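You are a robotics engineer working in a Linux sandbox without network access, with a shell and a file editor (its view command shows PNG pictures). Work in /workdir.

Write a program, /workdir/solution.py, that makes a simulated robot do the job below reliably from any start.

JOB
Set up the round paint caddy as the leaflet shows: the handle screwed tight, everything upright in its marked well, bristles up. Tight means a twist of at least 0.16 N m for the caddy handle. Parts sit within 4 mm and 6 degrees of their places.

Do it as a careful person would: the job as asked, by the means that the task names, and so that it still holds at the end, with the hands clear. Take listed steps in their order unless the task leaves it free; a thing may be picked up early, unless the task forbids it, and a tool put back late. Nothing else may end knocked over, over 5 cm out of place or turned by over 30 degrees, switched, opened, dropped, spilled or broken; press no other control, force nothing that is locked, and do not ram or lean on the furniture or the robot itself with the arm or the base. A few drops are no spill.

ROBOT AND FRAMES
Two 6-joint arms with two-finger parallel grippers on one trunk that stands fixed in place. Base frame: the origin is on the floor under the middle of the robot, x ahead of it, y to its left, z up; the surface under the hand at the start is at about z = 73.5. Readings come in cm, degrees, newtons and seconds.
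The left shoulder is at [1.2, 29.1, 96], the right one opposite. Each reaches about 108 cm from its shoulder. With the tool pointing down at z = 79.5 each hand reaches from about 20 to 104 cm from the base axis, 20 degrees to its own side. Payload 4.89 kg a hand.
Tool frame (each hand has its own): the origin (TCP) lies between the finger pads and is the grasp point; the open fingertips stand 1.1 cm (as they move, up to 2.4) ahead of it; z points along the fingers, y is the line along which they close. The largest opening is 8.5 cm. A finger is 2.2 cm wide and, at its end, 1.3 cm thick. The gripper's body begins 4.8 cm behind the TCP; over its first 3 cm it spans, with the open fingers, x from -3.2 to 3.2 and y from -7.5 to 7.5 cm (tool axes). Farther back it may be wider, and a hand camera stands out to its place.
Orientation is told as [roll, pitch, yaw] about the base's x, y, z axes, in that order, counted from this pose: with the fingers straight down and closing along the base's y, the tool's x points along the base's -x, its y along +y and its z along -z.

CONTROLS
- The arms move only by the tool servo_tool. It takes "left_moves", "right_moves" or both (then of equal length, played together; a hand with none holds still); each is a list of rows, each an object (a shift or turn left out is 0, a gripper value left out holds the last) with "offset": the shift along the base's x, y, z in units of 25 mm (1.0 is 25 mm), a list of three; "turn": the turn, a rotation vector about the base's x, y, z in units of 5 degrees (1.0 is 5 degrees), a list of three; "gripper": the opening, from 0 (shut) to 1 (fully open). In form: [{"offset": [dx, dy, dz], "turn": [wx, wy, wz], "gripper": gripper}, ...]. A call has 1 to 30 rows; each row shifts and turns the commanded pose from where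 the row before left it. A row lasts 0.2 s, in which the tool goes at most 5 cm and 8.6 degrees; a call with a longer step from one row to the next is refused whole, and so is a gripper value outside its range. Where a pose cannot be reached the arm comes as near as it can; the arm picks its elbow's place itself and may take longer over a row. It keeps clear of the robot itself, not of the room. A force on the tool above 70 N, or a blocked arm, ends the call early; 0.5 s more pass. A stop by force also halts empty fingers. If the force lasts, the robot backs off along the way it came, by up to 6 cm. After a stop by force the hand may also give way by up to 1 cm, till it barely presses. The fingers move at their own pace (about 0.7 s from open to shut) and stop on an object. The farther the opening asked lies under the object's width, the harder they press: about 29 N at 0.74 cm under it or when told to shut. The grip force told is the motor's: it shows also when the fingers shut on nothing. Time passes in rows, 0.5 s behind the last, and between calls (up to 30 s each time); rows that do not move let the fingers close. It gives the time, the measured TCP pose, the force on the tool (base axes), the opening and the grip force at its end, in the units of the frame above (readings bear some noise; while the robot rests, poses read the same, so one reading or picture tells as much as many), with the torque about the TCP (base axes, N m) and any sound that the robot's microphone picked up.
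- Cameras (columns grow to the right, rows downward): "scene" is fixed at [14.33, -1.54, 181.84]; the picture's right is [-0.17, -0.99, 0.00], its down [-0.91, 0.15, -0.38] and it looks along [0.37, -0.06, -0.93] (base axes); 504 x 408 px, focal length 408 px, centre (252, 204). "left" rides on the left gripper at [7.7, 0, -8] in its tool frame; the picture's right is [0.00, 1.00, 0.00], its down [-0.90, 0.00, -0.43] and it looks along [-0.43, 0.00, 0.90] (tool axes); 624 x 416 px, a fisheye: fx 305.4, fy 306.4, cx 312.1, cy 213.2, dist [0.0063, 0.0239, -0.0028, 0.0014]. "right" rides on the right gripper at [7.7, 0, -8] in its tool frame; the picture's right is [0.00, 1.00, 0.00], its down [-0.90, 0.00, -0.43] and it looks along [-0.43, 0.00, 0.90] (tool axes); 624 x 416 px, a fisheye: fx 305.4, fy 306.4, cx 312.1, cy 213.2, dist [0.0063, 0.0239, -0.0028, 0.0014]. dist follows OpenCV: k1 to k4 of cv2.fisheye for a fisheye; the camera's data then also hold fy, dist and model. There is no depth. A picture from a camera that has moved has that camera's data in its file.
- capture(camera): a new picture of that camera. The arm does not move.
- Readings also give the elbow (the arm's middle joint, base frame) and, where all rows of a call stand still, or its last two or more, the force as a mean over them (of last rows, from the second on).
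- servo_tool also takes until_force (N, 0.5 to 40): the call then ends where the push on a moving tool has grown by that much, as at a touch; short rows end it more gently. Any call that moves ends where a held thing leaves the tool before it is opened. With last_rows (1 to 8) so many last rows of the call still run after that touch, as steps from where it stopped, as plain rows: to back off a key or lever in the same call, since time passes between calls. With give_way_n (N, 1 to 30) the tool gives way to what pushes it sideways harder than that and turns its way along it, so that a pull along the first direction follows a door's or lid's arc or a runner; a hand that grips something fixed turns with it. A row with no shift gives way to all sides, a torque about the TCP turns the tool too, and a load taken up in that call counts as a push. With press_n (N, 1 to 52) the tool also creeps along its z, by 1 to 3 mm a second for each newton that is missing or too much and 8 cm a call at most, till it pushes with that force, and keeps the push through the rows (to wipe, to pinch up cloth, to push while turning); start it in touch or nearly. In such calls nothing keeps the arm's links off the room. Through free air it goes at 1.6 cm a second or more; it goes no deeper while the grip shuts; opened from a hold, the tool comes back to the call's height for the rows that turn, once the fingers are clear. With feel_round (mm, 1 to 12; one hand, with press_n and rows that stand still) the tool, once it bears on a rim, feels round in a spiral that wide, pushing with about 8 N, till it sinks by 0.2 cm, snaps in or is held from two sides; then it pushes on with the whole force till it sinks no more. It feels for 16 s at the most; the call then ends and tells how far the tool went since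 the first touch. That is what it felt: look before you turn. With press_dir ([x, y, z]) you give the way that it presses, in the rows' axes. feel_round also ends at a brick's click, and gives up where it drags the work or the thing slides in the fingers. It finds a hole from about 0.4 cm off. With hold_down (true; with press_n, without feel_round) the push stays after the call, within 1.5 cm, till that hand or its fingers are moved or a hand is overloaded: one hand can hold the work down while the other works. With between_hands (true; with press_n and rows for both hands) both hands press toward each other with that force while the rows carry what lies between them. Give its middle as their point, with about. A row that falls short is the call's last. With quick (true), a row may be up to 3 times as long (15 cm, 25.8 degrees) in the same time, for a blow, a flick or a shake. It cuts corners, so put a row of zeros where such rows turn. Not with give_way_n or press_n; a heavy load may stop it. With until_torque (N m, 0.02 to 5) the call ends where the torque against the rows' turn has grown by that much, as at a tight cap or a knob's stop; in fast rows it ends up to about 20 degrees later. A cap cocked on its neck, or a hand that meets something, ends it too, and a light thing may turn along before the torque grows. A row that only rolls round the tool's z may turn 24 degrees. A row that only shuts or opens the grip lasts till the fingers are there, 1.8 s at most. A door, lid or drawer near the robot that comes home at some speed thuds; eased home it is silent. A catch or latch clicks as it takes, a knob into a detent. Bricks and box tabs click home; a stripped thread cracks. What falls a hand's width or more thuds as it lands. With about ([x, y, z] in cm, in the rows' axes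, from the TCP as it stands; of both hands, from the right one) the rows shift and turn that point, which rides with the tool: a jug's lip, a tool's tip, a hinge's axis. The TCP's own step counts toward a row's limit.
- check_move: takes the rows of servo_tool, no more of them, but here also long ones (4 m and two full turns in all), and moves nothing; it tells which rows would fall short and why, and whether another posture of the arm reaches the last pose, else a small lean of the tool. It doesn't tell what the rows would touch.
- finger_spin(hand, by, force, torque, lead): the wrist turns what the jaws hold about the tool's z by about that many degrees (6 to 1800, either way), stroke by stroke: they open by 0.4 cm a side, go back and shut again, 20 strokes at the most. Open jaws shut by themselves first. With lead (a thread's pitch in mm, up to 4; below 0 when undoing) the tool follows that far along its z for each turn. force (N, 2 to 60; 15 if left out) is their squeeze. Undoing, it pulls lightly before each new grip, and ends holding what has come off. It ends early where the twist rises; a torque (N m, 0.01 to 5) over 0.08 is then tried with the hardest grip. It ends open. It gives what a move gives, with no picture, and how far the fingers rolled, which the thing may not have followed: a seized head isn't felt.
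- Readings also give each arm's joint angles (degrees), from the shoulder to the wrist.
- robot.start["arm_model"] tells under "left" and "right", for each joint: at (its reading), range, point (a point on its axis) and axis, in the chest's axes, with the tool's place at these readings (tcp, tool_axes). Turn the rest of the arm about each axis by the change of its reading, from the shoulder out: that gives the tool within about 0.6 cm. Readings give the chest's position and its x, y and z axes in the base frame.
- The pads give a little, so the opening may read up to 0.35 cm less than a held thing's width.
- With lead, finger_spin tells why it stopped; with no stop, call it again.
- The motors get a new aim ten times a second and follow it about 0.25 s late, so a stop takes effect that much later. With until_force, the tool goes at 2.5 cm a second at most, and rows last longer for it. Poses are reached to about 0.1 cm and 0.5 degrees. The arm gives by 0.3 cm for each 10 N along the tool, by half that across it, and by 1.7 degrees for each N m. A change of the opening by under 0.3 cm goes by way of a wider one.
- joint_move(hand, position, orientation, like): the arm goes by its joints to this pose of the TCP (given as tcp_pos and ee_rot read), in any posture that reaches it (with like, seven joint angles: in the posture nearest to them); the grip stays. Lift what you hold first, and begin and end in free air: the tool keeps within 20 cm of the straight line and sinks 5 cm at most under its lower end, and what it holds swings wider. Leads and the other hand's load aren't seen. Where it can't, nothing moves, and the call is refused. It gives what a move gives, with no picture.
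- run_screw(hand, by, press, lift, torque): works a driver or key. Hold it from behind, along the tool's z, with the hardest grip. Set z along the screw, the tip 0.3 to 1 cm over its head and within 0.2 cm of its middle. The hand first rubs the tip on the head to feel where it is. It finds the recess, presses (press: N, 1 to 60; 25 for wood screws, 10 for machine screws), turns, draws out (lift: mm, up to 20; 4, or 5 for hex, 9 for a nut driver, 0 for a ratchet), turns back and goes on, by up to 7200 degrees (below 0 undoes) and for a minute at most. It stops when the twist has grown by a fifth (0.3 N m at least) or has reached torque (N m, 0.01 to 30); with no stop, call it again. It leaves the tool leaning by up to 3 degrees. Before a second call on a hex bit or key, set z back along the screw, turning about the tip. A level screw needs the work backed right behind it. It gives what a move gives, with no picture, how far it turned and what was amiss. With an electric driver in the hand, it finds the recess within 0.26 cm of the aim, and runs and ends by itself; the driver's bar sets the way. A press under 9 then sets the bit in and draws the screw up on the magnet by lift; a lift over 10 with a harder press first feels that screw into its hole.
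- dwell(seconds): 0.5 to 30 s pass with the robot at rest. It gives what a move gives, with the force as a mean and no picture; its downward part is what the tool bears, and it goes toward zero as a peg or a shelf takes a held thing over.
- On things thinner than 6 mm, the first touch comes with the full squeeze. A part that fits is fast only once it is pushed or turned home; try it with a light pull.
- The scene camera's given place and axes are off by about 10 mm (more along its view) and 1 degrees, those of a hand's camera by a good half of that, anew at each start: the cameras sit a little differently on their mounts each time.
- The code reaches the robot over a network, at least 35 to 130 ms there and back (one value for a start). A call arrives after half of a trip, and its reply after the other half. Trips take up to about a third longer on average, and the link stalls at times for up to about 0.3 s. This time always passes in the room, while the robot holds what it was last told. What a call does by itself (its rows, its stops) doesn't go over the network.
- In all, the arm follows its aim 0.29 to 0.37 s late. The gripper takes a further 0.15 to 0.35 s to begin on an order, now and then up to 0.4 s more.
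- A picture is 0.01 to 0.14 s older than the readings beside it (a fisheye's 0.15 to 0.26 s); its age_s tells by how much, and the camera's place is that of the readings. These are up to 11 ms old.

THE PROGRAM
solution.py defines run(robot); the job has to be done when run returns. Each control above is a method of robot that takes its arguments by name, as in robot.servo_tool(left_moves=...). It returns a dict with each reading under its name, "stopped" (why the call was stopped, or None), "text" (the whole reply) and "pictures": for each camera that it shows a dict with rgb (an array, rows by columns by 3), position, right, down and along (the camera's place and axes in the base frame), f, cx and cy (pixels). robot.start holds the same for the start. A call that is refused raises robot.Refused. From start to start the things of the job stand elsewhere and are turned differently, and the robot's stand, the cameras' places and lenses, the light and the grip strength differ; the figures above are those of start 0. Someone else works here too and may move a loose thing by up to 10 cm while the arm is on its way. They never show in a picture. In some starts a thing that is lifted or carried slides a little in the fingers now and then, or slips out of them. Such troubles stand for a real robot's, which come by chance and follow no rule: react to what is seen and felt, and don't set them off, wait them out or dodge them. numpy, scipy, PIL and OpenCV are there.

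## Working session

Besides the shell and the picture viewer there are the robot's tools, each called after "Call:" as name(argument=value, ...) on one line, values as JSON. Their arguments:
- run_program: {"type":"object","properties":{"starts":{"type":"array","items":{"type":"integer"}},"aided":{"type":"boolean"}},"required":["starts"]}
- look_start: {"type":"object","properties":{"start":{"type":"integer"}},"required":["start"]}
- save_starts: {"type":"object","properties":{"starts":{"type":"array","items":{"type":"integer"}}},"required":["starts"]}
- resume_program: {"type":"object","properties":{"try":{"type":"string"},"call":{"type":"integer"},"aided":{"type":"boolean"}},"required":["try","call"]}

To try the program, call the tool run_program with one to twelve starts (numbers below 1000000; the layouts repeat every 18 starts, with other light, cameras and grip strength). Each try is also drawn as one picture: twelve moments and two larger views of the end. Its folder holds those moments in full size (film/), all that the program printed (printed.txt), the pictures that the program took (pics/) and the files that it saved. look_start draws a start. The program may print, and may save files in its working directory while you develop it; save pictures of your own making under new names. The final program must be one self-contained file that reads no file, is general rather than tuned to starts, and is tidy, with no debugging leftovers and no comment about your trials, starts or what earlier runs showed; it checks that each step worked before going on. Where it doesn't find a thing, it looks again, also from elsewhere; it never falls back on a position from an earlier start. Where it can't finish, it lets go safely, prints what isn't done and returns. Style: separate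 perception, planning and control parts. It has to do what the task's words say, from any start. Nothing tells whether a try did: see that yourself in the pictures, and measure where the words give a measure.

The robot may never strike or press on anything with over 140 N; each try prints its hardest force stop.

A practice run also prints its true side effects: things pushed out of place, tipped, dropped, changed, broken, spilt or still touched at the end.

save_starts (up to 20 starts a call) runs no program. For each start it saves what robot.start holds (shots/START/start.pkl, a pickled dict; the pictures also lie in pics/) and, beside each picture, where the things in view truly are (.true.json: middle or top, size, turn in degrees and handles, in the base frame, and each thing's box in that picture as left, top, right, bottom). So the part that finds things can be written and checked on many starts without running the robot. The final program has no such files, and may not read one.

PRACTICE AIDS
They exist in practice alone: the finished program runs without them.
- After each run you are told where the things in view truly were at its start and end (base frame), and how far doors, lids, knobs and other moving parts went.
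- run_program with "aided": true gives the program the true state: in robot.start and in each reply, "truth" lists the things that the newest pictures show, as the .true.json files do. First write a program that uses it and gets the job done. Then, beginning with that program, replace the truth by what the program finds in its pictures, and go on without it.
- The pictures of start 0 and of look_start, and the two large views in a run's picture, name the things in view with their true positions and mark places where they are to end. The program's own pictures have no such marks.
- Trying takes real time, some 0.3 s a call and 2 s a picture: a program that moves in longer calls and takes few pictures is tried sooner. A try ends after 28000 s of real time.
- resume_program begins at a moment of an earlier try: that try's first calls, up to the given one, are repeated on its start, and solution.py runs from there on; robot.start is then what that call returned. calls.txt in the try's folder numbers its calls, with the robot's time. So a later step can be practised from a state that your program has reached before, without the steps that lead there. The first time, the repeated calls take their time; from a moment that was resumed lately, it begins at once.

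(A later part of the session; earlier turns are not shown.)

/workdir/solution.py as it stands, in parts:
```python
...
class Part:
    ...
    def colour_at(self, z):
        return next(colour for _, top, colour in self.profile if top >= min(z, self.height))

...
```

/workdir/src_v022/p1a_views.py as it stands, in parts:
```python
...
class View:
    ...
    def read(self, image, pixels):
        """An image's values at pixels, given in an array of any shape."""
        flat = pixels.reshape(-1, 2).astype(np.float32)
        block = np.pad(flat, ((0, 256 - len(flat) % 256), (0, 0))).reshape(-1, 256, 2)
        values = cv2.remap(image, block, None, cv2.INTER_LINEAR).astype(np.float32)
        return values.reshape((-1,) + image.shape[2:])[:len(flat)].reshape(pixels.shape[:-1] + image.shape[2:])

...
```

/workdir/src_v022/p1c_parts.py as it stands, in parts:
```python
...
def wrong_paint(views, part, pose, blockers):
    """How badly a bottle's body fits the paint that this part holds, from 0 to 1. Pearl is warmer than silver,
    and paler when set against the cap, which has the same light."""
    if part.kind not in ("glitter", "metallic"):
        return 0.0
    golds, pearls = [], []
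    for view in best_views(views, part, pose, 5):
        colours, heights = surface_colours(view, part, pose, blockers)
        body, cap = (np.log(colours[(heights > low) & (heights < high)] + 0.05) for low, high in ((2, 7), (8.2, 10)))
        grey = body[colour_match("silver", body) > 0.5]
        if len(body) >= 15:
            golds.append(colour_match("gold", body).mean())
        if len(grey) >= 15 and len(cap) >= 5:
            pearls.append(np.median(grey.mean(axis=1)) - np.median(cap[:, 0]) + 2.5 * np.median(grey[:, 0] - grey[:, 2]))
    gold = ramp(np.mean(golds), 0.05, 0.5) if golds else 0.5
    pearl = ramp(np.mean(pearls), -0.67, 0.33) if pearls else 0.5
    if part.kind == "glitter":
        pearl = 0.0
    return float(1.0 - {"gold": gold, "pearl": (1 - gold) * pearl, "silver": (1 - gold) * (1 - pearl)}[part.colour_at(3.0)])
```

```bash
cd /workdir && python3 - <<'E'
p='src/p1c_parts.py'
s=open(p).read()
s=s.replace("""            pearls.append(np.median(grey.mean(axis=1)) - np.median(cap[:, 0]) + 2.5 * np.median(grey[:, 0] - grey[:, 2]))
""","""            paleness = np.median(grey.mean(axis=1)) - np.median(cap[:, 0])
            pearls.append(paleness + 2.5 * np.median(grey[:, 0] - grey[:, 2]))
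""")
s=s.replace("""    return float(1.0 - {"gold": gold, "pearl": (1 - gold) * pearl, "silver": (1 - gold) * (1 - pearl)}[part.colour_at(3.0)])""",
"""    fits = {"gold": gold, "pearl": (1 - gold) * pearl, "silver": (1 - gold) * (1 - pearl)}
    return float(1.0 - fits[part.colour_at(3.0)])""")
open(p,'w').write(s)
E
./build.sh; awk 'length>120{print FILENAME": "FNR}' solution.py; cat src/p1a_views.py src/p1b_table.py
```

```text
2341 solution.py


# ======================================================================================
# Perception: pictures
# ======================================================================================

COLOURS = {                         # hue, its spread, least saturation, least brightness
    "orange": (-22.0, 24.0, 0.17, -2.0),
    "clay": (-25.0, 24.0, 0.10, -2.0),
    "green": (188.0, 22.0, 0.10, -2.0),
    "blue": (150.0, 16.0, 0.15, -2.0),
    "brass": (-74.0, 18.0, 0.14, -1.0),
    "gold": (-76.0, 16.0, 0.22, -2.0),
    "amber": (-70.0, 14.0, 0.30, -1.0),
    "wood": (-76.0, 26.0, 0.07, -0.2),
}
GLARE = 185                         # a pixel that is brighter in all three colours may be washed out


def ramp(value, low, high):
    return np.clip((value - low) / (high - low), 0.0, 1.0)


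def colour_match(colour, logarithms):
    """How well colours (logarithms, 0 for the table top) match a named one, from 0 to 1."""
    red, blue = logarithms[..., 0] - logarithms[..., 1], logarithms[..., 2] - logarithms[..., 1]
    saturation, brightness = np.hypot(red, blue), logarithms.mean(axis=-1)
    if colour not in COLOURS:
        dark = ramp(brightness, -0.2, -0.55)
        return ramp(saturation, 0.3, 0.2) * {"black": dark, "silver": 1.0}.get(colour, 1.0 - dark)
    hue, spread, least_saturation, least_brightness = COLOURS[colour]
    off_hue = np.abs(wrapped(np.degrees(np.arctan2(blue, red)) - hue))
    match = ramp(off_hue, spread + 8.0, spread - 4.0) * ramp(saturation / least_saturation, 0.6, 1.3)
    if colour == "wood":                # pale wood may be overexposed
        match = np.maximum(match, ramp(brightness, 0.15, 0.3) * ramp(saturation, 0.2, 0.1))
    return match * ramp(brightness, least_brightness - 0.2, least_brightness + 0.1)


class View:
    """A hand camera's picture. `mount` is the hand's shared estimate of how its camera really sits."""

    def __init__(self, picture, hand, tool, opening, mount, other_hand=()):
        self.hand, self.tool, self.opening, self.mount, self.other_hand = hand, tool, opening, mount, other_hand
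        self.rgb = np.asarray(picture["rgb"], np.uint8)
        self.nominal = Pose(picture["position"], np.column_stack([picture[k] for k in ("right", "down", "along")]))
        self.focal = np.array([picture["f"], picture["fy"]])
        self.centre = np.array([picture["cx"], picture["cy"]])
        self.distortion = np.asarray(picture["dist"])
        self.clear = self.unblocked()
        self.balance(np.full(3, np.median(self.rgb[self.clear > 0])))

    def balance(self, table_colour):
        self.gain, self.maps = 1.0 / np.maximum(table_colour, 1.0).astype(np.float32), {}

    def camera(self, mount=None):
        mount = self.mount if mount is None else mount
        return self.nominal @ Pose(mount[:3], turn(mount[3:6]))

    def project(self, points, mount=None):
        """The pixels (column, row) at which points are seen."""
        camera = self.camera(mount)
        q = (np.asarray(points) - camera.place) @ camera.axes
        off_axis = np.sqrt(q[..., 0] ** 2 + q[..., 1] ** 2) + 1e-9
        angle = np.minimum(np.arctan2(off_axis, q[..., 2]), 1.5)
        radius = angle * np.polyval(np.r_[self.distortion[::-1], 1.0], angle * angle)
        return self.centre + self.focal * q[..., :2] * (radius / off_axis)[..., None]

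    def unblocked(self):
        """The pixels that show the room, not the fingers or the lens's dark corners."""
        rows, columns = np.indices(self.rgb.shape[:2])
        clear = np.uint8(255) * (np.hypot(columns - self.centre[0], rows - self.centre[1]) < 335)
        for solid in finger_solids(self.opening):
            pixels = self.project(self.tool @ solid.surface(1.0))
            cv2.fillConvexPoly(clear, cv2.convexHull(pixels.astype(np.int32)), 0)
        return cv2.erode(clear, np.ones((7, 7), np.uint8), borderValue=0)

    def read(self, image, pixels):
        """An image's values at pixels, given in an array of any shape."""
        flat = pixels.reshape(-1, 2).astype(np.float32)
        block = np.pad(flat, ((0, 256 - len(flat) % 256), (0, 0))).reshape(-1, 256, 2)
        values = cv2.remap(image, block, None, cv2.INTER_LINEAR).astype(np.float32)
        return values.reshape((-1,) + image.shape[2:])[:len(flat)].reshape(pixels.shape[:-1] + image.shape[2:])

    def shows(self, pixels):
        return self.read(self.clear, pixels) > 252

    def colours(self, pixels):
        """Colours on a scale on which the table top is (1, 1, 1)."""
        return self.read(self.rgb, pixels) * self.gain

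    def logarithm(self, blur):
        return np.log(cv2.GaussianBlur(self.rgb * self.gain, (0, 0), blur) + 0.05)

    def likeness(self, colour, pixels):
        """How well pixels match a named colour, from 0 to 1."""
        if colour not in self.maps:
            self.maps[colour] = (255 * colour_match(colour, self.logarithm(0.6))).astype(np.uint8)
        return self.read(self.maps[colour], pixels) / 255

    def edginess(self, pixels, normals, blur):
        """How clear an edge with these normals lies at the pixels, from 0 to 1."""
        if blur not in self.maps:
            image = self.logarithm(blur)
            dx, dy = (cv2.Sobel(image, cv2.CV_32F, *order, scale=blur / 8) for order in ((1, 0), (0, 1)))
            self.maps[blur] = np.dstack([(dx * dx - dy * dy).sum(axis=-1), (2 * dx * dy).sum(axis=-1)])
            self.maps[blur][self.clear == 0] = 0.0
        doubled = np.stack([normals[..., 0] ** 2 - normals[..., 1] ** 2, 2 * normals[..., 0] * normals[..., 1]], -1)
        strength = np.sqrt(np.maximum((self.read(self.maps[blur], pixels) * doubled).sum(axis=-1), 0.0))
        return strength / (strength + 0.06)


def level_grid(low, high, step, z):
    """Points of a level plane, indexed by x and y."""
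    xs, ys = np.meshgrid(np.arange(low[0], high[0], step), np.arange(low[1], high[1], step), indexing="ij")
    return np.stack([xs, ys, np.full_like(xs, z)], axis=-1)


def hidden(view, points, blockers):
    """Which points the camera sees only through, or close past, one of the solids."""
    result, eye = np.zeros(len(points), bool), view.camera().place
    if not blockers:
        return result
    rays = unit(eye - points)
    for solid in blockers:
        to_solid, size = solid.pose.place - points, length(np.array(solid.half)) + 0.4
        near = (length(cross(to_solid, rays)) < size) & ((to_solid * rays).sum(axis=1) > -size)
        if near.any():
            sight = points[near, None] + rays[near, None] * np.arange(0.5, 24.0, 0.7)[:, None]
            result[near] |= solid.distance(sight).min(axis=1) < 0.3
    return result


def pixel_normals(view, points, outward, tangents):
    """The pixels of points on an outline, and the outline's outward normals in the picture."""
    pixels = view.project(points)
    along = view.project(points + 0.01 * tangents) - pixels
    normals = unit(np.stack([along[:, 1], -along[:, 0]], axis=-1))
    flip = np.sign(((view.project(points + 0.01 * outward) - pixels) * normals).sum(axis=1))
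    return pixels, normals * flip[:, None]


def find_edges(view, pixels, normals, reach, rise):
    """Looks along the normals for the strongest edges. `rise` turns colour profiles and their slopes
    into edge strengths. Gives the edges' pixels and strengths (0 where there is none to see)."""
    steps = np.arange(-reach - 2.0, reach + 2.01, 0.25)
    path = pixels[:, None] + steps[None, :, None] * normals[:, None]
    profiles = view.colours(path)
    slopes = 4.0 * ndimage.gaussian_filter1d(profiles, 3.0, axis=1, order=1)
    strength = rise(profiles, slopes) * view.shows(path)
    best = 8 + np.argmax(strength[:, 8:-8], axis=1)
    before, peak, after = (strength[np.arange(len(best)), best + k] for k in (-1, 0, 1))
    is_peak = (peak >= before) & (peak >= after) & (before > 0) & (after > 0)
    fraction = np.clip(0.5 * (before - after) / np.minimum(before - 2 * peak + after, -1e-9), -0.5, 0.5)
    return pixels + normals * (steps[best] + 0.25 * fraction)[:, None], peak * is_peak


# ======================================================================================
# Perception: the caddy, and the cameras' mounts
# ======================================================================================

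def caddy_pose(x, y, yaw, z=CADDY_TOP):
    return Pose((x, y, z), turn(Z * yaw))


def caddy_outline(wells):
    """Points on the caddy's rim and on the rims of these parts' wells, with normals into the wood."""
    ring = heading(np.arange(0, 360, 6.0))
    points, normals = [ring * CADDY_RADIUS], [-ring]
    for part in wells:
        mouth = seat_of(part).at_height(0.0)
        if part.well_radius:
            out = ring[::5 if part.is_brush else 2]
            rim = out * part.well_radius
        else:
            sides = [(X, 0.7 * k * SLOT_HALF[1] * Y + SLOT_HALF[0] * X) for k in np.linspace(-1, 1, 5)]
            sides += [(Y, 0.3 * k * SLOT_HALF[0] * X + SLOT_HALF[1] * Y) for k in (-1, 0, 1)]
            out, rim = (np.vstack([column, -column]) for column in np.transpose(sides, (1, 0, 2)))
        points.append(mouth @ rim)
        normals.append(out @ mouth.axes.T)
    return np.vstack(points), np.vstack(normals)


def spot_caddy(views, low, high, wells=VESSELS):
    """The caddy's rough pose: its pattern of dark wells in a pale disc is sought in all turns.
    Gives the pose and the match (up to 1)."""
    step, margin = 0.4, 14.4
    grid = level_grid(np.subtract(low, margin), np.add(high, margin), step, CADDY_TOP)
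    local = level_grid((-margin, -margin), (margin + 0.1, margin + 0.1), step, 0.0)
    best = (-1.0, None)
    for view in views:
        pixels = view.project(grid)
        grey, seen = view.colours(pixels).mean(axis=-1), view.shows(pixels)
        grey = np.where(seen, grey, np.percentile(grey[seen], 70) if seen.any() else 0.0).astype(np.float32)
        detail = grey - cv2.GaussianBlur(grey, (0, 0), 8.0)
        for yaw in range(0, 360, 5):
            pattern = (length(local) < CADDY_RADIUS) * 0.5 + 0.5
            for part in wells:
                mouth = heading(part.well_angle + yaw) * WELL_CIRCLE
                pattern[length(local - mouth) < part.well_radius] = 0.1
            pattern = (pattern - cv2.GaussianBlur(pattern, (0, 0), 8.0)).astype(np.float32)
            match = cv2.matchTemplate(detail, pattern, cv2.TM_CCOEFF_NORMED)
            i, j = np.unravel_index(np.argmax(match), match.shape)
            if match[i, j] > best[0]:
                best = (float(match[i, j]), caddy_pose(*(grid[i, j, :2] + margin), yaw))
    return best[1], best[0]


def fit_caddy(views, caddy, wells=PARTS[1:], calibrate=(), reaches=(8, 4, 2, 2), blockers=()):
    """Fits the caddy's outline to the pictures, and with it the mounts of the hands in `calibrate`.
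    Gives the pose and the share of the outline in sight that fits to a pixel."""
    outline, into_wood = caddy_outline(wells)
    mounts = {view.hand: view.mount for view in views}
    start = np.r_[caddy.place[:2], bearing(caddy.x)]
    values = np.concatenate([start] + [mounts[hand] for hand in calibrate])
    prior = np.r_[0.01, 0.01, 1.0, np.full(len(values) - 3, 0.3)]
    origin = np.r_[start, np.zeros(len(values) - 3)]

    def mount_of(view, v):
        return v[3 + 6 * calibrate.index(view.hand):][:6] if view.hand in calibrate else view.mount

    def misfit(v):
        points = caddy_pose(*v[:3]) @ outline
        return np.concatenate([((view.project(points[used], mount_of(view, v)) - edges) * normals).sum(axis=1)
                               for view, used, edges, normals in found] + [(v - origin) * prior])

    for reach in reaches:
        pose, found, in_sight = caddy_pose(*values[:3]), [], 0
        points, outward = pose @ outline, into_wood @ pose.axes.T
        for view in views:
            pixels, normals = pixel_normals(view, points, outward, cross(Z, outward))
            edges, strength = find_edges(view, pixels, normals, reach, lambda _, slopes: slopes.mean(axis=-1))
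            visible = view.shows(pixels) & ~hidden(view, points, blockers)
            used = visible & (strength > 0.06)
            found.append((view, used, edges[used], normals[used]))
            in_sight += visible.sum()
        values = least_squares(misfit, values, loss="cauchy", f_scale=0.2 * reach, max_nfev=12).x
        for index, hand in enumerate(calibrate):
            mounts[hand][:] = values[3 + 6 * index:][:6]
    fitting = (np.abs(misfit(values)[:-len(values)]) < 1.0).sum()
    return caddy_pose(*values[:3]), fitting / max(in_sight, 16)


# ======================================================================================
# Perception: the table
# ======================================================================================

def find_corner(views, caddy):
    """The table's front left corner: where its grey top ends against the brown floor.
    Gives the corner and the weaker of the two edges' contrasts."""
    step = 0.25
    grid = level_grid(caddy.place[:2] - (42.0, 30.0), caddy.place[:2] + (8.0, 85.0), step, TABLE_Z)
    browns = []
    for view in views:
        pixels = view.project(grid)
        colours = np.log(view.read(view.rgb, pixels) + 4.0)
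        brown, seen = colours[..., 0] - colours[..., 2], view.shows(pixels)
        browns.append(np.where(seen, brown, np.nan))

    def edge(window, axis, sign):
        slopes = np.concatenate([np.diff(brown[window], axis=axis) for brown in browns], axis=1 - axis)
        seen = np.isfinite(slopes).sum(axis=1 - axis)
        mean = np.nansum(np.clip(sign * slopes, -0.15, 0.15), axis=1 - axis) / np.maximum(seen, 30)
        contrast = ndimage.uniform_filter1d(mean, 5) * 5
        return int(np.argmax(contrast)), float(contrast.max())

    front, front_contrast = edge(np.s_[:120, :300], 0, -1.0)
    left, left_contrast = edge(np.s_[front + 6:front + 70, 280:], 1, 1.0)
    return Pose(grid[front, 280 + left] + (step / 2, step / 2, 0.0)), min(front_contrast, left_contrast)


def table_points(corner, caddy, step):
    """Points of the table's top that the furniture and the caddy leave bare."""
    points = corner @ level_grid((1.5, -105.0), (37.0, -1.5), step, 0.0).reshape(-1, 3)
    local = points - corner.place
    bare = (local[:, 0] < 22.5) | (local[:, 1] < -48.0)
    return points[bare & (length((points - caddy.place)[:, :2]) > CADDY_RADIUS + 2.0)]


def table_colour(view, points, blockers):
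    """The colour in which the view shows the table at these points, or None if it shows too little of it."""
    pixels = view.project(points)
    seen = view.shows(pixels) & (length(points - view.camera().place) < 65.0)
    seen[seen] = ~hidden(view, points[seen], blockers)
    return np.median(view.read(view.rgb, pixels[seen]), axis=0) if seen.sum() >= 25 else None
```

```bash
cd /workdir && cat src/p1c_parts.py
```

```text
# ======================================================================================
# Perception: the parts
# ======================================================================================

class Mesh:
    """A part's surface as rings of small faces."""

    def __init__(self, part):
        self.part = part
        rings, colours = [(0.0, 0.0)], []
        for half_width, z, colour in part.profile + ((0.0, part.height, "top"),):
            count = int(np.ceil(np.hypot(half_width - rings[-1][0], z - rings[-1][1]) / 0.45))
            rings += [tuple(ring) for ring in np.linspace(rings[-1], (half_width, z), count + 1)[1:]]
            colours += [colour] * count
        widths, heights = np.array(rings).T
        around = heading(np.arange(0, 360, 11.25 if part.radius > 0.5 else 30.0))
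        depths = widths
        if part.flat:
            around = np.array([(x, y, 0.0) for x, y in [(1, k) for k in np.linspace(-1, 1, 9)]])
            around, depths = np.vstack([around, -around]), np.minimum(widths * 10.0, BRUSH_HALF_THICK)
            widths = np.maximum(widths, part.half_width(heights) * (widths == 0))
        self.corners = around * np.column_stack([depths, widths, 0 * widths])[:, None] + heights[:, None, None] * Z
        following = np.roll(self.corners, -1, axis=1)
        self.middles = (self.corners[:-1] + self.corners[1:] + following[:-1] + following[1:]) / 4
        self.normals = unit(cross(following[1:] - self.corners[:-1], self.corners[1:] - following[:-1]))
        self.colours = np.array(colours)

    def covers(self, points, eye):
        """Which of its own points the part hides from an eye; all in the part's frame."""
        sight = points[:, None] + unit(eye - points)[:, None] * np.arange(0.4, 13.0, 0.5)[:, None]
        z = sight[..., 2]
        x, y = np.abs(sight[..., 0]) / self.part.half_depth(z), np.abs(sight[..., 1]) / self.part.half_width(z)
        size = np.maximum(x, y) if self.part.flat else np.hypot(x, y)
        return ((size < 0.94) & (z > 0.05) & (z < self.part.height - 0.05)).any(axis=1)

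    def facing(self, eye):
        return (unit(eye - self.middles) * self.normals).sum(axis=-1)

    def outline(self, eye):
        """Points of the silhouette, of sharp edges and of borders between colours, with their tangents and
        outward directions."""
        front, corners = self.facing(eye) > 0, self.corners
        following = np.roll(corners, -1, axis=1)
        sharp = (self.normals * np.roll(self.normals, 1, axis=1)).sum(axis=-1) < 0.3
        along = (front != np.roll(front, 1, axis=1)) | (front & sharp)
        level = (front[:-1] != front[1:]) | (front[1:] & (self.colours[:-1] != self.colours[1:])[:, None])
        starts = np.vstack([corners[:-1][along], corners[1:-1][level]])
        ends = np.vstack([corners[1:][along], following[1:-1][level]])
        inner = np.vstack([np.where(front[..., None], self.middles, np.roll(self.middles, 1, axis=1))[along],
                           np.where(front[1:, :, None], self.middles[1:], self.middles[:-1])[level]])
        points = (starts + ends) / 2
        seen = ~self.covers(points, eye) & (length(ends - starts) > 0.05)
        return points[seen], unit(ends - starts)[seen], unit(points - inner)[seen]


@lru_cache(maxsize=None)
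def mesh_of(part):
    return Mesh(part)


def surface_colours(view, part, pose, blockers=()):
    """The colours that a view shows on a part's surface, with the heights of those places on the part."""
    mesh, eye = mesh_of(part), pose.inverse() @ view.camera().place
    points = mesh.middles[mesh.facing(eye) > 0.35]
    pixels = view.project(pose @ points)
    seen = view.shows(pixels) & ~mesh.covers(points, eye)
    seen[seen] = ~hidden(view, pose @ points[seen], blockers)
    return view.colours(pixels[seen]), points[seen, 2]


MARKS = {                           # heights on a part at which its colours tell it, the clearest first
    "handle": (9.9, 6.0, 4.0, 2.0, 0.3),
    "beaker": (2.8, 4.8, 0.9),
    "pot": (5.8, 3.4, 1.2),
    "jar": (6.6, 4.3, 1.5),
    "glitter": (9.0, 9.8, 8.4),
    "metallic": (9.0, 9.8, 8.1),
    "wide chip brush": (9.6, 0.7, 3.8, 6.5, 12.1, 14.0, 16.1),
    "narrow chip brush": (9.6, 0.7, 3.8, 6.5, 12.1, 14.0, 16.1),
    "round brush": (7.0, 1.0, 4.5, 9.5, 11.0, 13.8),
}


def likeness(views, part, feet, axes, blockers=(), on_edge=False):
    """How well the pictures' colours agree with a part that has its foot and its axis in each of these places.
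    Its colours have to show across its width, and not beside it."""
    total, weight = np.zeros(len(feet)), np.zeros(len(feet))
    marks = MARKS[part.kind]
    for view in views:
        shown = view.shows(view.project(np.stack([feet + axes * z for z in (min(marks), max(marks))]))).any(axis=0)
        foot, axis = feet[shown], axes[shown]
        side = unit(cross(axis, Z if part.flat else view.camera().place - foot))
        front = cross(side, axis)
        for z in marks:
            colour, middle = part.colour_at(z), foot + axis * z
            width, depth = (part.half_width(z), part.half_depth(z))[::-1 if on_edge else 1]
            face = middle + front * depth * 0.8
            inside = view.project(np.stack([face - 0.6 * width * side, face + 0.6 * width * side]))
            score = view.likeness(colour, inside).mean(axis=0)
            if colour in COLOURS or colour == "black":
                outside = view.project(np.stack([middle - (width + 0.7) * side, middle + (width + 0.7) * side]))
                score *= 1.0 - 0.8 * view.likeness(colour, outside).mean(axis=0)
            seen = (view.shows(inside).all(axis=0) & ~hidden(view, face, blockers)) * (2.0 if z == marks[0] else 1.0)
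            total[shown] += seen * score
            weight[shown] += seen
    return total / np.maximum(weight + 1.0, min(len(views), 2) * (len(marks) + 1.0) * (0.5 if blockers else 1.0))


def presence(views, part, pose, blockers):
    """How much of a part's most telling colour shows where a pose would have it, from 0 to 1. Glare does not count."""
    key, matching, telling = part.colour_at(MARKS[part.kind][0]), 0.0, 0.0
    for view in views:
        colours, heights = surface_colours(view, part, pose, blockers)
        colours = colours[np.array([part.colour_at(z) == key for z in heights], bool)]
        logarithms = np.log(colours + 0.05)
        unshaded = logarithms - np.minimum(logarithms.mean(axis=1, keepdims=True), 0.0)
        match = colour_match(key if key in COLOURS else "silver", unshaded)
        matching += match.sum()
        telling += np.maximum(match, (colours / view.gain).min(axis=1) < GLARE).sum()
    return matching / max(telling, 12.0)


def support(views, part, pose, share, blockers):
    """How well the pictures bear out a fit of which this share of the outline fits, from 0 to 1."""
    return share * presence(views, part, pose, blockers) * (share > 0.4)


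def guess_by_colour(views, part, spots, directions, count, on_edge=False):
    """The likeliest poses of a part that has its clearest mark at one of the spots and points in one of the
    directions."""
    mark = MARKS[part.kind][0]
    if len(directions) > 1:
        total, seen = np.zeros(len(spots)), np.zeros(len(spots))
        for view in views:
            pixels = view.project(spots)
            shown = view.shows(pixels)
            total, seen = total + shown * view.likeness(part.colour_at(mark), pixels), seen + shown
        share = total / np.maximum(seen, min(len(views), 2))
        best = np.argsort(-share)[:100000 // len(directions)]
        spots = spots[best[share[best] > 0.25]]
    axes = np.tile(directions, (len(spots), 1))
    feet = np.repeat(spots, len(directions), axis=0) - axes * mark
    scores, poses = likeness(views, part, feet, axes, on_edge=on_edge), []
    while len(poses) < count and len(scores) and scores.max() > 0.2:
        best = np.argmax(scores)
        poses.append(Pose(feet[best], axes_from(axes[best], cross(axes[best], Z) + 1e-6 * Y)).spun(90.0 * on_edge))
        apart = length(feet - feet[best]) + 4.0 * length(axes - axes[best])
        scores[apart < 2.5] = 0.0
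    return poses


def shifts(*vectors):
    return [np.r_[vector, 0.0, 0.0, 0.0] for vector in vectors]


def turns(*rotation_vectors):
    return [np.r_[0.0, 0.0, 0.0, vector] for vector in rotation_vectors]


def fit_part(views, part, pose, freedoms, pivot=None, blockers=(), stiffness=0.3):
    """Fits a part's outline to the pictures. Each freedom is a shift and a turn about the pivot, as far as the
    pose may be off. Gives the pose and the share of the outline in sight that fits."""
    freedoms = np.array(freedoms).reshape(-1, 6)
    pivot = pose @ (Z * part.height / 2) if pivot is None else pivot

    def moved(values):
        shift, rotation = np.split(values @ freedoms, 2)
        return Pose(pivot + shift, turn(rotation)) @ pose.shifted(-pivot)

    def outlines(values):
        """For each view: the outline's pixels, its normals and how the pixels move with each freedom."""
        now = moved(values)
        for view in views:
            local, tangents, outward = mesh_of(part).outline(now.inverse() @ view.camera().place)
            pixels, normals = pixel_normals(view, now @ local, outward @ now.axes.T, tangents @ now.axes.T)
            seen = view.shows(pixels)
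            seen[seen] = ~hidden(view, now @ local[seen], [*blockers, *view.other_hand])
            slopes = [(view.project(moved(values + 0.01 * step) @ local[seen]) - pixels[seen]) / 0.01
                      for step in np.eye(len(values))]
            if seen.sum() >= 8:
                yield view, pixels[seen], normals[seen], np.reshape(slopes, (len(values), seen.sum(), 2))

    values = np.zeros(len(freedoms))
    for span, blur in ((1.0, 3.0), (0.35, 1.8), (0.12, 1.2)):
        seen_outlines = list(outlines(values))
        travel = np.max([np.abs(slopes).max(axis=(1, 2)) for *_, slopes in seen_outlines] + [0.0 * values], axis=0)
        count = int(np.clip(np.prod(2.0 + 2.0 * span * travel / blur), 50, 5000))
        tried = np.vstack([0.0 * values, np.random.default_rng(0).uniform(-span, span, (count, len(values)))])
        scores = -stiffness * ((values + tried) ** 2).sum(axis=1)
        for view, pixels, normals, slopes in seen_outlines:
            scores += view.edginess(pixels + np.tensordot(tried, slopes, 1), normals, blur).sum(axis=1)
        values = values + tried[np.argmax(scores)]

    share = 0.0
    for reach in (3.0, 2.0):
        rates, offsets, in_sight = [np.zeros((0, len(values)))], [[]], 0
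        for view, pixels, normals, slopes in outlines(values):
            edges, strength = find_edges(view, pixels, normals, reach,
                                         lambda colours, rise: length(rise / (colours + 0.05)))
            used, in_sight = strength > 0.045, in_sight + len(pixels)
            rates.append((slopes * normals).sum(axis=-1).T[used])
            offsets.append(((edges - pixels) * normals).sum(axis=1)[used])
        rates, offsets, step = np.vstack(rates), np.concatenate(offsets), 0.0 * values
        for _ in range(6):
            weighted = rates.T / (1.0 + (offsets - rates @ step) ** 2)
            step = np.linalg.solve(weighted @ rates + stiffness * 10.0 * np.eye(len(values)),
                                   weighted @ offsets - stiffness * 10.0 * values)
        values, share = values + step, (np.abs(offsets - rates @ step) < 1.3).sum() / max(in_sight, 30)
    return moved(values), float(share)


def axis_points(part, pose):
    return pose @ (Z * np.linspace(0.5, part.height - 0.5, 12)[:, None])


def best_views(views, part, pose, count):
    """The views that show a part best: whole, from near and from above."""
    def worth(view):
        sight = view.camera().place - points[6]
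        return view.shows(view.project(points)).mean() ** 3 * (0.3 + unit(sight)[2]) / length(sight)

    points = axis_points(part, pose)
    return sorted((view for view in views if worth(view) > 0.0), key=worth, reverse=True)[:count]


def upright(pose):
    return pose.z[2] > 0.97


def edge_field(views, grid):
    """The edges that the views show in a level plane, as vectors at twice the angle of their normals."""
    field, seen = np.zeros(grid.shape[:2] + (2,), np.float32), np.zeros(grid.shape[:2], np.float32)
    for view in views:
        pixels = view.project(grid)
        image = cv2.GaussianBlur(np.log(view.colours(pixels) + 0.05), (0, 0), 0.7)
        dx, dy = np.gradient(image, axis=(0, 1))
        doubled = np.dstack([(dx * dx - dy * dy).sum(axis=-1), (2 * dx * dy).sum(axis=-1)])
        shown, size = ndimage.binary_erosion(view.shows(pixels), iterations=3), np.sqrt(length(doubled))
        field, seen = field + unit(doubled) * (shown * size / (size + 0.05))[..., None], seen + shown
    return cv2.GaussianBlur(field / np.maximum(seen, 2.0)[..., None], (0, 0), 0.8).astype(np.float32)


def guess_by_outline(views, part, low, high, filled, count, on_edge):
    """The likeliest poses of a part that lies with its axis in the level plane between two corners, clear of the
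    solids. This goes by edges alone, so it works where glare or shade spoil the colours."""
    step, half = 0.25, 38
    grid = level_grid(low, high, step, low[2])
    field = edge_field(views, grid)
    field[np.min([solid.distance(grid) for solid in filled], axis=0) < 0.8] = 0.0
    level = Pose(-X * part.height / 2, axes_from(X, -Y)).spun(90.0 * on_edge)
    points, tangents, _ = mesh_of(part).outline(level.inverse() @ (100.0 * Z))
    poses, scores = [Pose(axes=turn(Z * angle)) @ level for angle in range(0, 360, 5)], []
    for pose in poses:
        cells = tuple(np.round((pose @ points)[:, :2] / step).astype(int).T + half)
        along, pattern = tangents @ pose.axes.T, np.zeros((2 * half + 1, 2 * half + 1, 2), np.float32)
        pattern[cells] = np.column_stack([along[:, 1] ** 2 - along[:, 0] ** 2, -2 * along[:, 0] * along[:, 1]])
        scores.append(sum(cv2.filter2D(field[..., k], -1, pattern[..., k]) for k in (0, 1)) / length(pattern).sum())
    turned, score, guesses = np.argmax(scores, axis=0), np.max(scores, axis=0), []
    while len(guesses) < count and score.max() > 0.08:
        cell = np.unravel_index(np.argmax(score), score.shape)
        score[length(grid - grid[cell]) < 2.0] = 0.0
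        guess = poses[turned[cell]].shifted(grid[cell])
        guesses += [guess, end_for_end(part, guess)]
    return guesses


def end_for_end(part, pose):
    return pose @ Pose(Z * part.height, turn(X * 180.0))


def mouth_first(views, part, pose, blockers):
    """A lying beaker's pose, end for end if need be: its mouth is the end that looks dark."""
    evidence, disc = 0.0, heading(np.arange(0, 360, 30.0)) * 0.4 * part.radius
    for view, (z, sign) in product(views, ((part.height, 1.0), (0.0, -1.0))):
        points = pose @ (disc + Z * z)
        pixels, facing = view.project(points), sign * unit(view.camera().place - points) @ pose.z
        seen = view.shows(pixels) & ~hidden(view, points, blockers) & (facing > 0.15)
        darkness = ramp(view.colours(pixels).mean(axis=1), 0.9, 0.6) - 0.5
        evidence += sign * (seen * facing * darkness).sum()
    return pose if evidence >= 0.0 else end_for_end(part, pose)


def examine(views, part, guess, blockers):
    """Refines the pose of a part that stands or lies somewhere. Gives the pose and the share of its outline
    that fits. From a single picture, the part's height and slope are taken as they are."""
    views, across = best_views(views, part, guess, 4), unit(cross(guess.z, Z))
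    freedoms = shifts(X, Y) if upright(guess) else shifts(0.55 * across, cross(across, Z)) + turns(5.0 * Z)
    pose, share = fit_part(views, part, guess, freedoms, blockers=blockers)
    if len(views) > 1 and not upright(guess) and share > 0.3:
        freedoms = shifts(0.5 * X, 0.5 * Y, 0.8 * Z) + turns(2.0 * Z, 7.0 * across) + turns(15.0 * pose.z) * part.flat
        sloping, sloping_share = fit_part(views, part, pose, freedoms, blockers=blockers)
        if sloping_share > share + 0.15:
            pose, share = sloping, sloping_share
    return pose, share


def wrong_paint(views, part, pose, blockers):
    """How badly a bottle's body fits the paint that this part holds, from 0 to 1. Pearl is warmer than silver,
    and paler when set against the cap, which has the same light."""
    if part.kind not in ("glitter", "metallic"):
        return 0.0
    golds, pearls = [], []
    for view in best_views(views, part, pose, 5):
        colours, heights = surface_colours(view, part, pose, blockers)
        body, cap = (np.log(colours[(heights > low) & (heights < high)] + 0.05) for low, high in ((2, 7), (8.2, 10)))
        grey = body[colour_match("silver", body) > 0.5]
        if len(body) >= 15:
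            golds.append(colour_match("gold", body).mean())
        if len(grey) >= 15 and len(cap) >= 5:
            paleness = np.median(grey.mean(axis=1)) - np.median(cap[:, 0])
            pearls.append(paleness + 2.5 * np.median(grey[:, 0] - grey[:, 2]))
    gold = ramp(np.mean(golds), 0.05, 0.5) if golds else 0.5
    pearl = ramp(np.mean(pearls), -0.67, 0.33) if pearls else 0.5
    if part.kind == "glitter":
        pearl = 0.0
    fits = {"gold": gold, "pearl": (1 - gold) * pearl, "silver": (1 - gold) * (1 - pearl)}
    return float(1.0 - fits[part.colour_at(3.0)])
```

```bash
cd /workdir && cat src/p1d_scene.py
```

```text
# ======================================================================================
# Perception: what is where
# ======================================================================================

BELIEVABLE = 0.33                   # the least that pictures have to bear out of a part


class Scene:
    """What is known of the table and the things on it."""

    def __init__(self, corner, caddy):
        self.corner, self.caddy = corner, caddy
        self.loose = {}             # part: the pose in which it was last seen
        self.seated = set()
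        self.missing = set(PARTS)   # not seen yet, or not found again where they were
        self.rails = []             # of the brush rest
        self.failed_picks = []      # tool poses at which the fingers did not get hold

    def pose_of(self, part):
        return self.caddy @ seat_of(part) if part in self.seated else self.loose[part]

    def note(self, part, pose):
        self.loose[part] = pose
        self.missing.discard(part)
        self.seated.discard(part)

    def note_seated(self, part):
        self.forget(part)
        self.seated.add(part)

    def doubt(self, part):
        """The part has to be sought; until it is found, its last place still counts as filled."""
        self.note(part, self.pose_of(part))
        self.missing.add(part)

    def forget(self, part):
        self.loose.pop(part, None)
        self.missing.discard(part)
        self.seated.discard(part)

    def without(self, parts):
        """The scene as it would be with these parts taken away."""
        scene = Scene(self.corner, self.caddy)
        scene.loose, scene.seated, scene.missing = dict(self.loose), set(self.seated), set(self.missing)
        scene.rails, scene.failed_picks = self.rails, self.failed_picks
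        for part in parts:
            scene.forget(part)
        return scene

    def supposing(self, part, pose):
        """The scene as it would be with a part in another pose."""
        scene = self.without([part])
        scene.note(part, pose)
        return scene

    def middle(self, part):
        return self.pose_of(part) @ (Z * part.height / 2)

    def note_rest(self):
        """The rest's two rails run across under the brushes as they first lie."""
        for part in set(BRUSHES) & set(self.loose):
            pose = Pose(self.loose[part].place, axes_from(Z, self.loose[part].z)).at_height(TABLE_Z)
            self.rails += [box((-4.5, y - 0.5, 0.0), (4.5, y + 0.5, REST_HEIGHT)).moved(pose) for y in RAILS]

    def supports(self):
        """What parts may rest on: the caddy, the table and the brush rest."""
        caddy = rod(self.caddy.place, self.caddy.place - Z * CADDY_HEIGHT, CADDY_RADIUS)
        return [caddy, furniture(self.corner)[0]] + self.rails

    def headroom(self):
        """The space over the table in which a part may stand unnoticed."""
        return box((0.0, 0.0, 0.0), (45.0, -125.0, TALLEST_VESSEL)).moved(self.corner)

    def parts(self, but=()):
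        known = [part for part in PARTS if part not in but and (part in self.seated or part in self.loose)]
        return [solid.moved(self.pose_of(part)) for part in known for solid in part.solids()]

    def things(self, but=()):
        stud = rod(self.caddy.place, self.caddy.place + Z * STUD_HEIGHT, 0.5)
        return furniture(self.corner)[1:] + self.parts(but) + [stud] * (HANDLE not in but)

    def blockers(self, but=()):
        """What may hide a part from a camera."""
        return self.supports()[:1] + furniture(self.corner)[2:5] + self.parts({*but, *self.missing})

    def empty_wells(self):
        return [part for part in PARTS[1:] if part not in self.seated]


def rough_poses(scene, views, part, count, filled, near):
    """Guesses at parts of one kind: a list for each way in which they may rest, the most usual first.
    They are sought leaning only around the place `near`."""
    def by_colour(spots, directions, on_edge=False):
        for solid in filled:
            spots = spots[solid.distance(spots) > 0.2]
        return guess_by_colour(views, part, spots, directions, count, on_edge)

    def by_outline(height, on_edge=False):
        corners = scene.corner @ np.array([(-3.0, -115.0, height), (44.0, 3.0, height)])
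        return guess_by_outline(views, part, *corners, filled[1:] + scene.supports()[:1] + scene.rails, count, on_edge)

    mark, depth = MARKS[part.kind][0], float(part.half_depth(part.height / 2) if part.is_brush else part.radius)
    flat_ground = scene.corner @ level_grid((0.0, -112.0), (44.0, 0.0), 0.45, 0.0).reshape(-1, 3)
    on_caddy = length((flat_ground - scene.caddy.place)[:, :2]) < CADDY_RADIUS
    ground = flat_ground + Z * CADDY_HEIGHT * on_caddy[:, None]
    level = heading(np.arange(0, 360, 5.0 if part.is_brush else 10.0))
    if part.is_brush:
        yield by_colour(flat_ground[~on_caddy] + Z * (REST_HEIGHT + depth), level)
    else:
        wells = np.array([scene.caddy @ seat_of(other).place for other in PARTS if other not in scene.seated])
        yield by_colour(np.vstack([ground, wells]) + Z * mark, Z[None])
    yield by_colour(ground + Z * depth, level) + by_outline(depth)
    if part.flat:
        yield by_colour(ground + Z * part.radius, level, True) + by_outline(part.radius, True)
    if near is not None:
        around = flat_ground[length((flat_ground - near)[:, :2]) < 22.0][::2]
        slopes = np.radians([-50.0, -36.0, -24.0, -12.0, 12.0, 24.0, 36.0, 50.0, 64.0, 77.0])
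        directions = [heading(np.arange(0, 360, 9.0 / np.cos(a))) * np.cos(a) + Z * np.sin(a) for a in slopes]
        yield by_colour(np.vstack([around + Z * z for z in np.arange(1.0, 13.0, 1.0)]), np.vstack(directions))


def credibility(views, part, pose, share, blockers):
    """How surely a fit is this part and no other thing, from 0 to 1. An outline that fits well makes up for glare."""
    on_edge = part.flat and abs(pose.y[2]) > 0.7
    colours = likeness(views, part, pose.place[None], pose.z[None], blockers, on_edge)[0]
    borne_out = support(views, part, pose, share, blockers)
    return max(share * colours, 0.7 * borne_out * (share > 0.62 and colours > 0.15)) * (borne_out > 0.25)


def sightings(scene, views, kin, near):
    """Poses at which the views show parts of one kind in places that nothing else fills, with their qualities."""
    part, found, blockers = kin[0], [], scene.blockers()
    standing = scene.parts(scene.missing)
    filled = furniture(scene.corner, clutter=part.is_brush) + standing
    for rank, guesses in enumerate(rough_poses(scene, views, part, len(kin) + 3, filled, near)):
        for guess in guesses:
            pose, share = examine(views, part, guess, blockers)
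            if rank and part.kind == "beaker":
                pose = mouth_first(views, part, pose, blockers)
            quality, surface = credibility(views, part, pose, share, blockers), pose @ surface_of(part)
            if (quality > BELIEVABLE and gap(axis_points(part, pose), filled) > 0.1
                    and (upright(pose) or gap(surface, scene.supports()[:2]) > -0.7)
                    and gap(surface, scene.supports() + standing * part.is_brush) < 1.4):
                found.append((quality * (0.85 if rank else 1.0), part, pose))
        if sum(quality > BELIEVABLE + 0.1 for quality, _, _ in apart(found)) >= len(kin):
            break
    return found


def apart(found):
    """The best of sightings that overlap."""
    kept, filled = [], []
    for quality, part, pose in sorted(found, key=lambda sighting: -sighting[0]):
        if gap(axis_points(part, pose), filled) > 0.1:
            kept.append((quality, part, pose))
            filled += [solid.moved(pose) for solid in part.solids()]
    return kept


def find_missing(scene, views, kind=None, near=None):
    """Seeks the missing parts, or those of one kind, in the views, and notes those that it finds."""
    kinds = {}
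    for part in PARTS:
        if part in scene.missing and kind in (None, part.kind):
            kinds.setdefault(part.kind, []).append(part)
    found = apart([sighting for kin in kinds.values() for sighting in sightings(scene, views, kin, near)])
    for kind, kin in kinds.items():
        poses = [pose for _, part, pose in found if part.kind == kind][:len(kin)]
        misfit = np.array([[wrong_paint(views, part, pose, scene.blockers()) for part in kin] for pose in poses])
        for row, column in zip(*linear_sum_assignment(misfit.reshape(len(poses), len(kin)))):
            if misfit[row, column] < (0.9 if len(poses) == len(kin) else 0.4):
                scene.note(kin[column], poses[row])


def in_plain_sight(scene, view, part):
    points = axis_points(part, scene.pose_of(part))
    seen = view.shows(view.project(points)) & ~hidden(view, points, scene.blockers([part]))
    return seen.mean() > 0.6 and seen[-3] and length(points[5] - view.camera().place) < 48.0


def refit(views, part, last, blockers, thorough):
    """Fits a part near its last pose. Gives the pose and how well the pictures bear it out. A brush looks much
    the same when it is pushed along itself; a thorough fit, for a picture from near, also tries that."""
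    best = (last, 0.0)
    for shift in sorted(np.arange(-9.0, 9.1, 1.5), key=abs) if thorough and part.is_brush else [0.0]:
        if best[1] < 0.85:
            pose, share = examine(views, part, last.shifted(shift * last.z), blockers)
            quality = support(views, part, pose, share, blockers)
            best = (pose, quality) if quality > best[1] + 0.08 else best
    return best


def recheck(scene, views, wanted=None):
    """Refits the loose parts that the views show, and in any case the wanted one; those that are gone become
    missing."""
    for part in PARTS:
        if part in scene.loose:
            showing = [view for view in views if part is wanted or in_plain_sight(scene, view, part)]
            if showing:
                pose, quality = refit(showing, part, scene.loose[part], scene.blockers([part]), part is wanted)
                if quality > BELIEVABLE:
                    scene.note(part, pose)
                else:
                    scene.missing.add(part)


def track_caddy(scene, view, in_the_way):
    """Refits the caddy in a picture from near. Gives whether it is still about where it was."""
    pose, share = fit_caddy([view], scene.caddy, scene.empty_wells(), blockers=scene.parts() + in_the_way)
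    if share > 0.6:
        scene.caddy = pose
    return share > 0.6


def caddy_by_load(scene, views):
    """The caddy's rough pose, told by the handle and the vessels that it bears."""
    def agreement(parts, poses):
        feet = {part: np.array([pose @ seat_of(part).place for pose in poses]) for part in parts}
        return sum(likeness(views, part, feet[part], np.tile(Z, (len(poses), 1))) for part in parts)

    place = scene.caddy.place
    poses = [Pose(spot) for spot in level_grid(place[:2] - 13.0, place[:2] + 13.0, 0.4, CADDY_TOP).reshape(-1, 3)]
    middle = poses[np.argmax(agreement([HANDLE], poses))]
    poses = [middle.spun(yaw) for yaw in range(0, 360, 2)]
    return poses[np.argmax(agreement(scene.seated - set(BRUSHES), poses))]


def relocate_caddy(scene, views):
    """Seeks the caddy around its last place. Gives whether it was found."""
    before, empty = scene.caddy, [part for part in VESSELS if part not in scene.seated]
    by_wells = len(empty) > len(VESSELS) / 2
    around = before.place[:2] - 13.0, before.place[:2] + 13.0
    for guess in (before, spot_caddy(views, *around, empty)[0] if by_wells else caddy_by_load(scene, views)):
        scene.caddy = guess
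        pose, share = fit_caddy(views, guess, scene.empty_wells(), reaches=(10, 8, 5, 3, 2), blockers=scene.parts())
        if share > 0.7:
            scene.caddy = pose
            return True
    scene.caddy = before
    return False


def seat_fit(scene, views, part):
    """The pose in which the pictures show a part at its seat, or None if they do not show it there.
    It takes more than one picture to tell its height and its lean."""
    seat, blockers = scene.caddy @ seat_of(part), scene.blockers([part])
    views, freedoms = best_views(views, part, seat, 5), shifts(0.2 * X, 0.2 * Y)
    if len(views) > 1:
        freedoms += shifts(0.7 * Z) + turns(4.0 * X, 4.0 * Y) * part.is_brush
    pose, share = fit_part(views, part, seat, freedoms, seat.place + Z * WELL_DEPTH / 2, blockers)
    return pose if support(views, part, pose, share, blockers) > BELIEVABLE else None


def in_seat(scene, part, pose):
    seat = scene.caddy @ seat_of(part)
    return bool(pose) and length(pose.place - seat.place) < 0.6 and angle_between(pose.z, Z) < 6.0


def sits_well(scene, views, part):
    return in_seat(scene, part, seat_fit(scene, views, part))


def fit_held(views, part, tool, held, slack, blockers):
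    """Refits a part that is between the pads, where it can slide and swing about the line along which they close.
    `held` is its pose in the tool's frame; `slack` tells how far it may be off across and along the fingers, and
    how far it may have swung. Gives its new pose in that frame and the share of its outline that fits."""
    freedoms = shifts(tool.x * slack[0], tool.z * slack[1]) + turns(tool.y * slack[2])
    pose, share = fit_part(views, part, tool @ held, freedoms, tool.place, blockers)
    return tool.inverse() @ pose, share


def locate_held(views, part, tool, held, blockers):
    """Like fit_held, for a part that may have slid or swung far. Of fits that are about as good, the one that has
    moved least counts."""
    def merit(fit):
        moved = length(axis_points(part, fit[0]) - axis_points(part, held)).max()
        return fit[1] * presence(views, part, tool @ fit[0], blockers) - 0.05 * min(moved, 2.0)

    fits = [fit_held(views, part, tool, held, slack, blockers) for slack in ((0.12, 0.12, 1.0), (0.5, 0.5, 4.0))]
    best, pivot = max(fits, key=merit), held @ (-Z * (held.place @ held.z))
    for swing, sunk in product(sorted(np.arange(-72.0, 73.0, 12.0), key=abs), (0.0, 2.5)):
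        if best[1] < 0.6 or not swing:
            guess = Pose(pivot - sunk * tool.axes[2] * (1.0, 0.0, 1.0), turn(Y * swing)) @ held.shifted(-pivot)
            rough, _ = fit_held(views, part, tool, guess, (0.9, 1.6, 7.0), blockers)
            best = max(best, fit_held(views, part, tool, rough, (0.25, 0.25, 2.0), blockers), key=merit)
    return best


def sinkage(view, part, pose, blockers):
    """How far a held part has sunk from this pose, as the holding hand's own picture shows it.
    None if sinking alone does not explain the picture."""
    freedoms, best = shifts(0.5 * Z, 0.1 * view.tool.x, 0.1 * view.tool.y), (0.55, None)
    for depth in np.arange(0.0, 4.1, 0.8):
        found, share = fit_part([view], part, pose.shifted(-depth * Z), freedoms, blockers=blockers)
        quality = support([view], part, found, share, blockers)
        best = (quality, (pose.place - found.place)[2]) if quality > best[0] else best
    return best[1]


class Imprint:
    """How a held part looks in the holding hand's picture. That stays the same until it slides in the fingers,
    which moves it up or down in the picture."""

    def __init__(self, view, load, blockers):
        points, mask = view.tool @ load, np.zeros_like(view.clear)
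        pixels, blocked = view.project(points).astype(int), hidden(view, points, blockers)
        for pixel in pixels:
            cv2.circle(mask, pixel, 4, 255, -1)
        mask = cv2.morphologyEx(mask, cv2.MORPH_CLOSE, np.ones((15, 15), np.uint8))
        for pixel in pixels[blocked]:
            cv2.circle(mask, pixel, 10, 0, -1)
        rise = length(cv2.Sobel(view.logarithm(1.0), cv2.CV_32F, 0, 1, scale=1 / 8))
        self.mask, self.edges = (mask & view.clear) > 0, rise / (rise + 0.05)

    def differs(self, other):
        mask, steps = self.mask & other.mask, np.arange(-24, 25)
        if mask.sum() < 1000:
            return False
        matches = [np.corrcoef(self.edges[mask], np.roll(other.edges, step, axis=0)[mask])[0, 1] for step in steps]
        return abs(steps[np.argmax(matches)]) > 1 or max(matches) < 0.35
```

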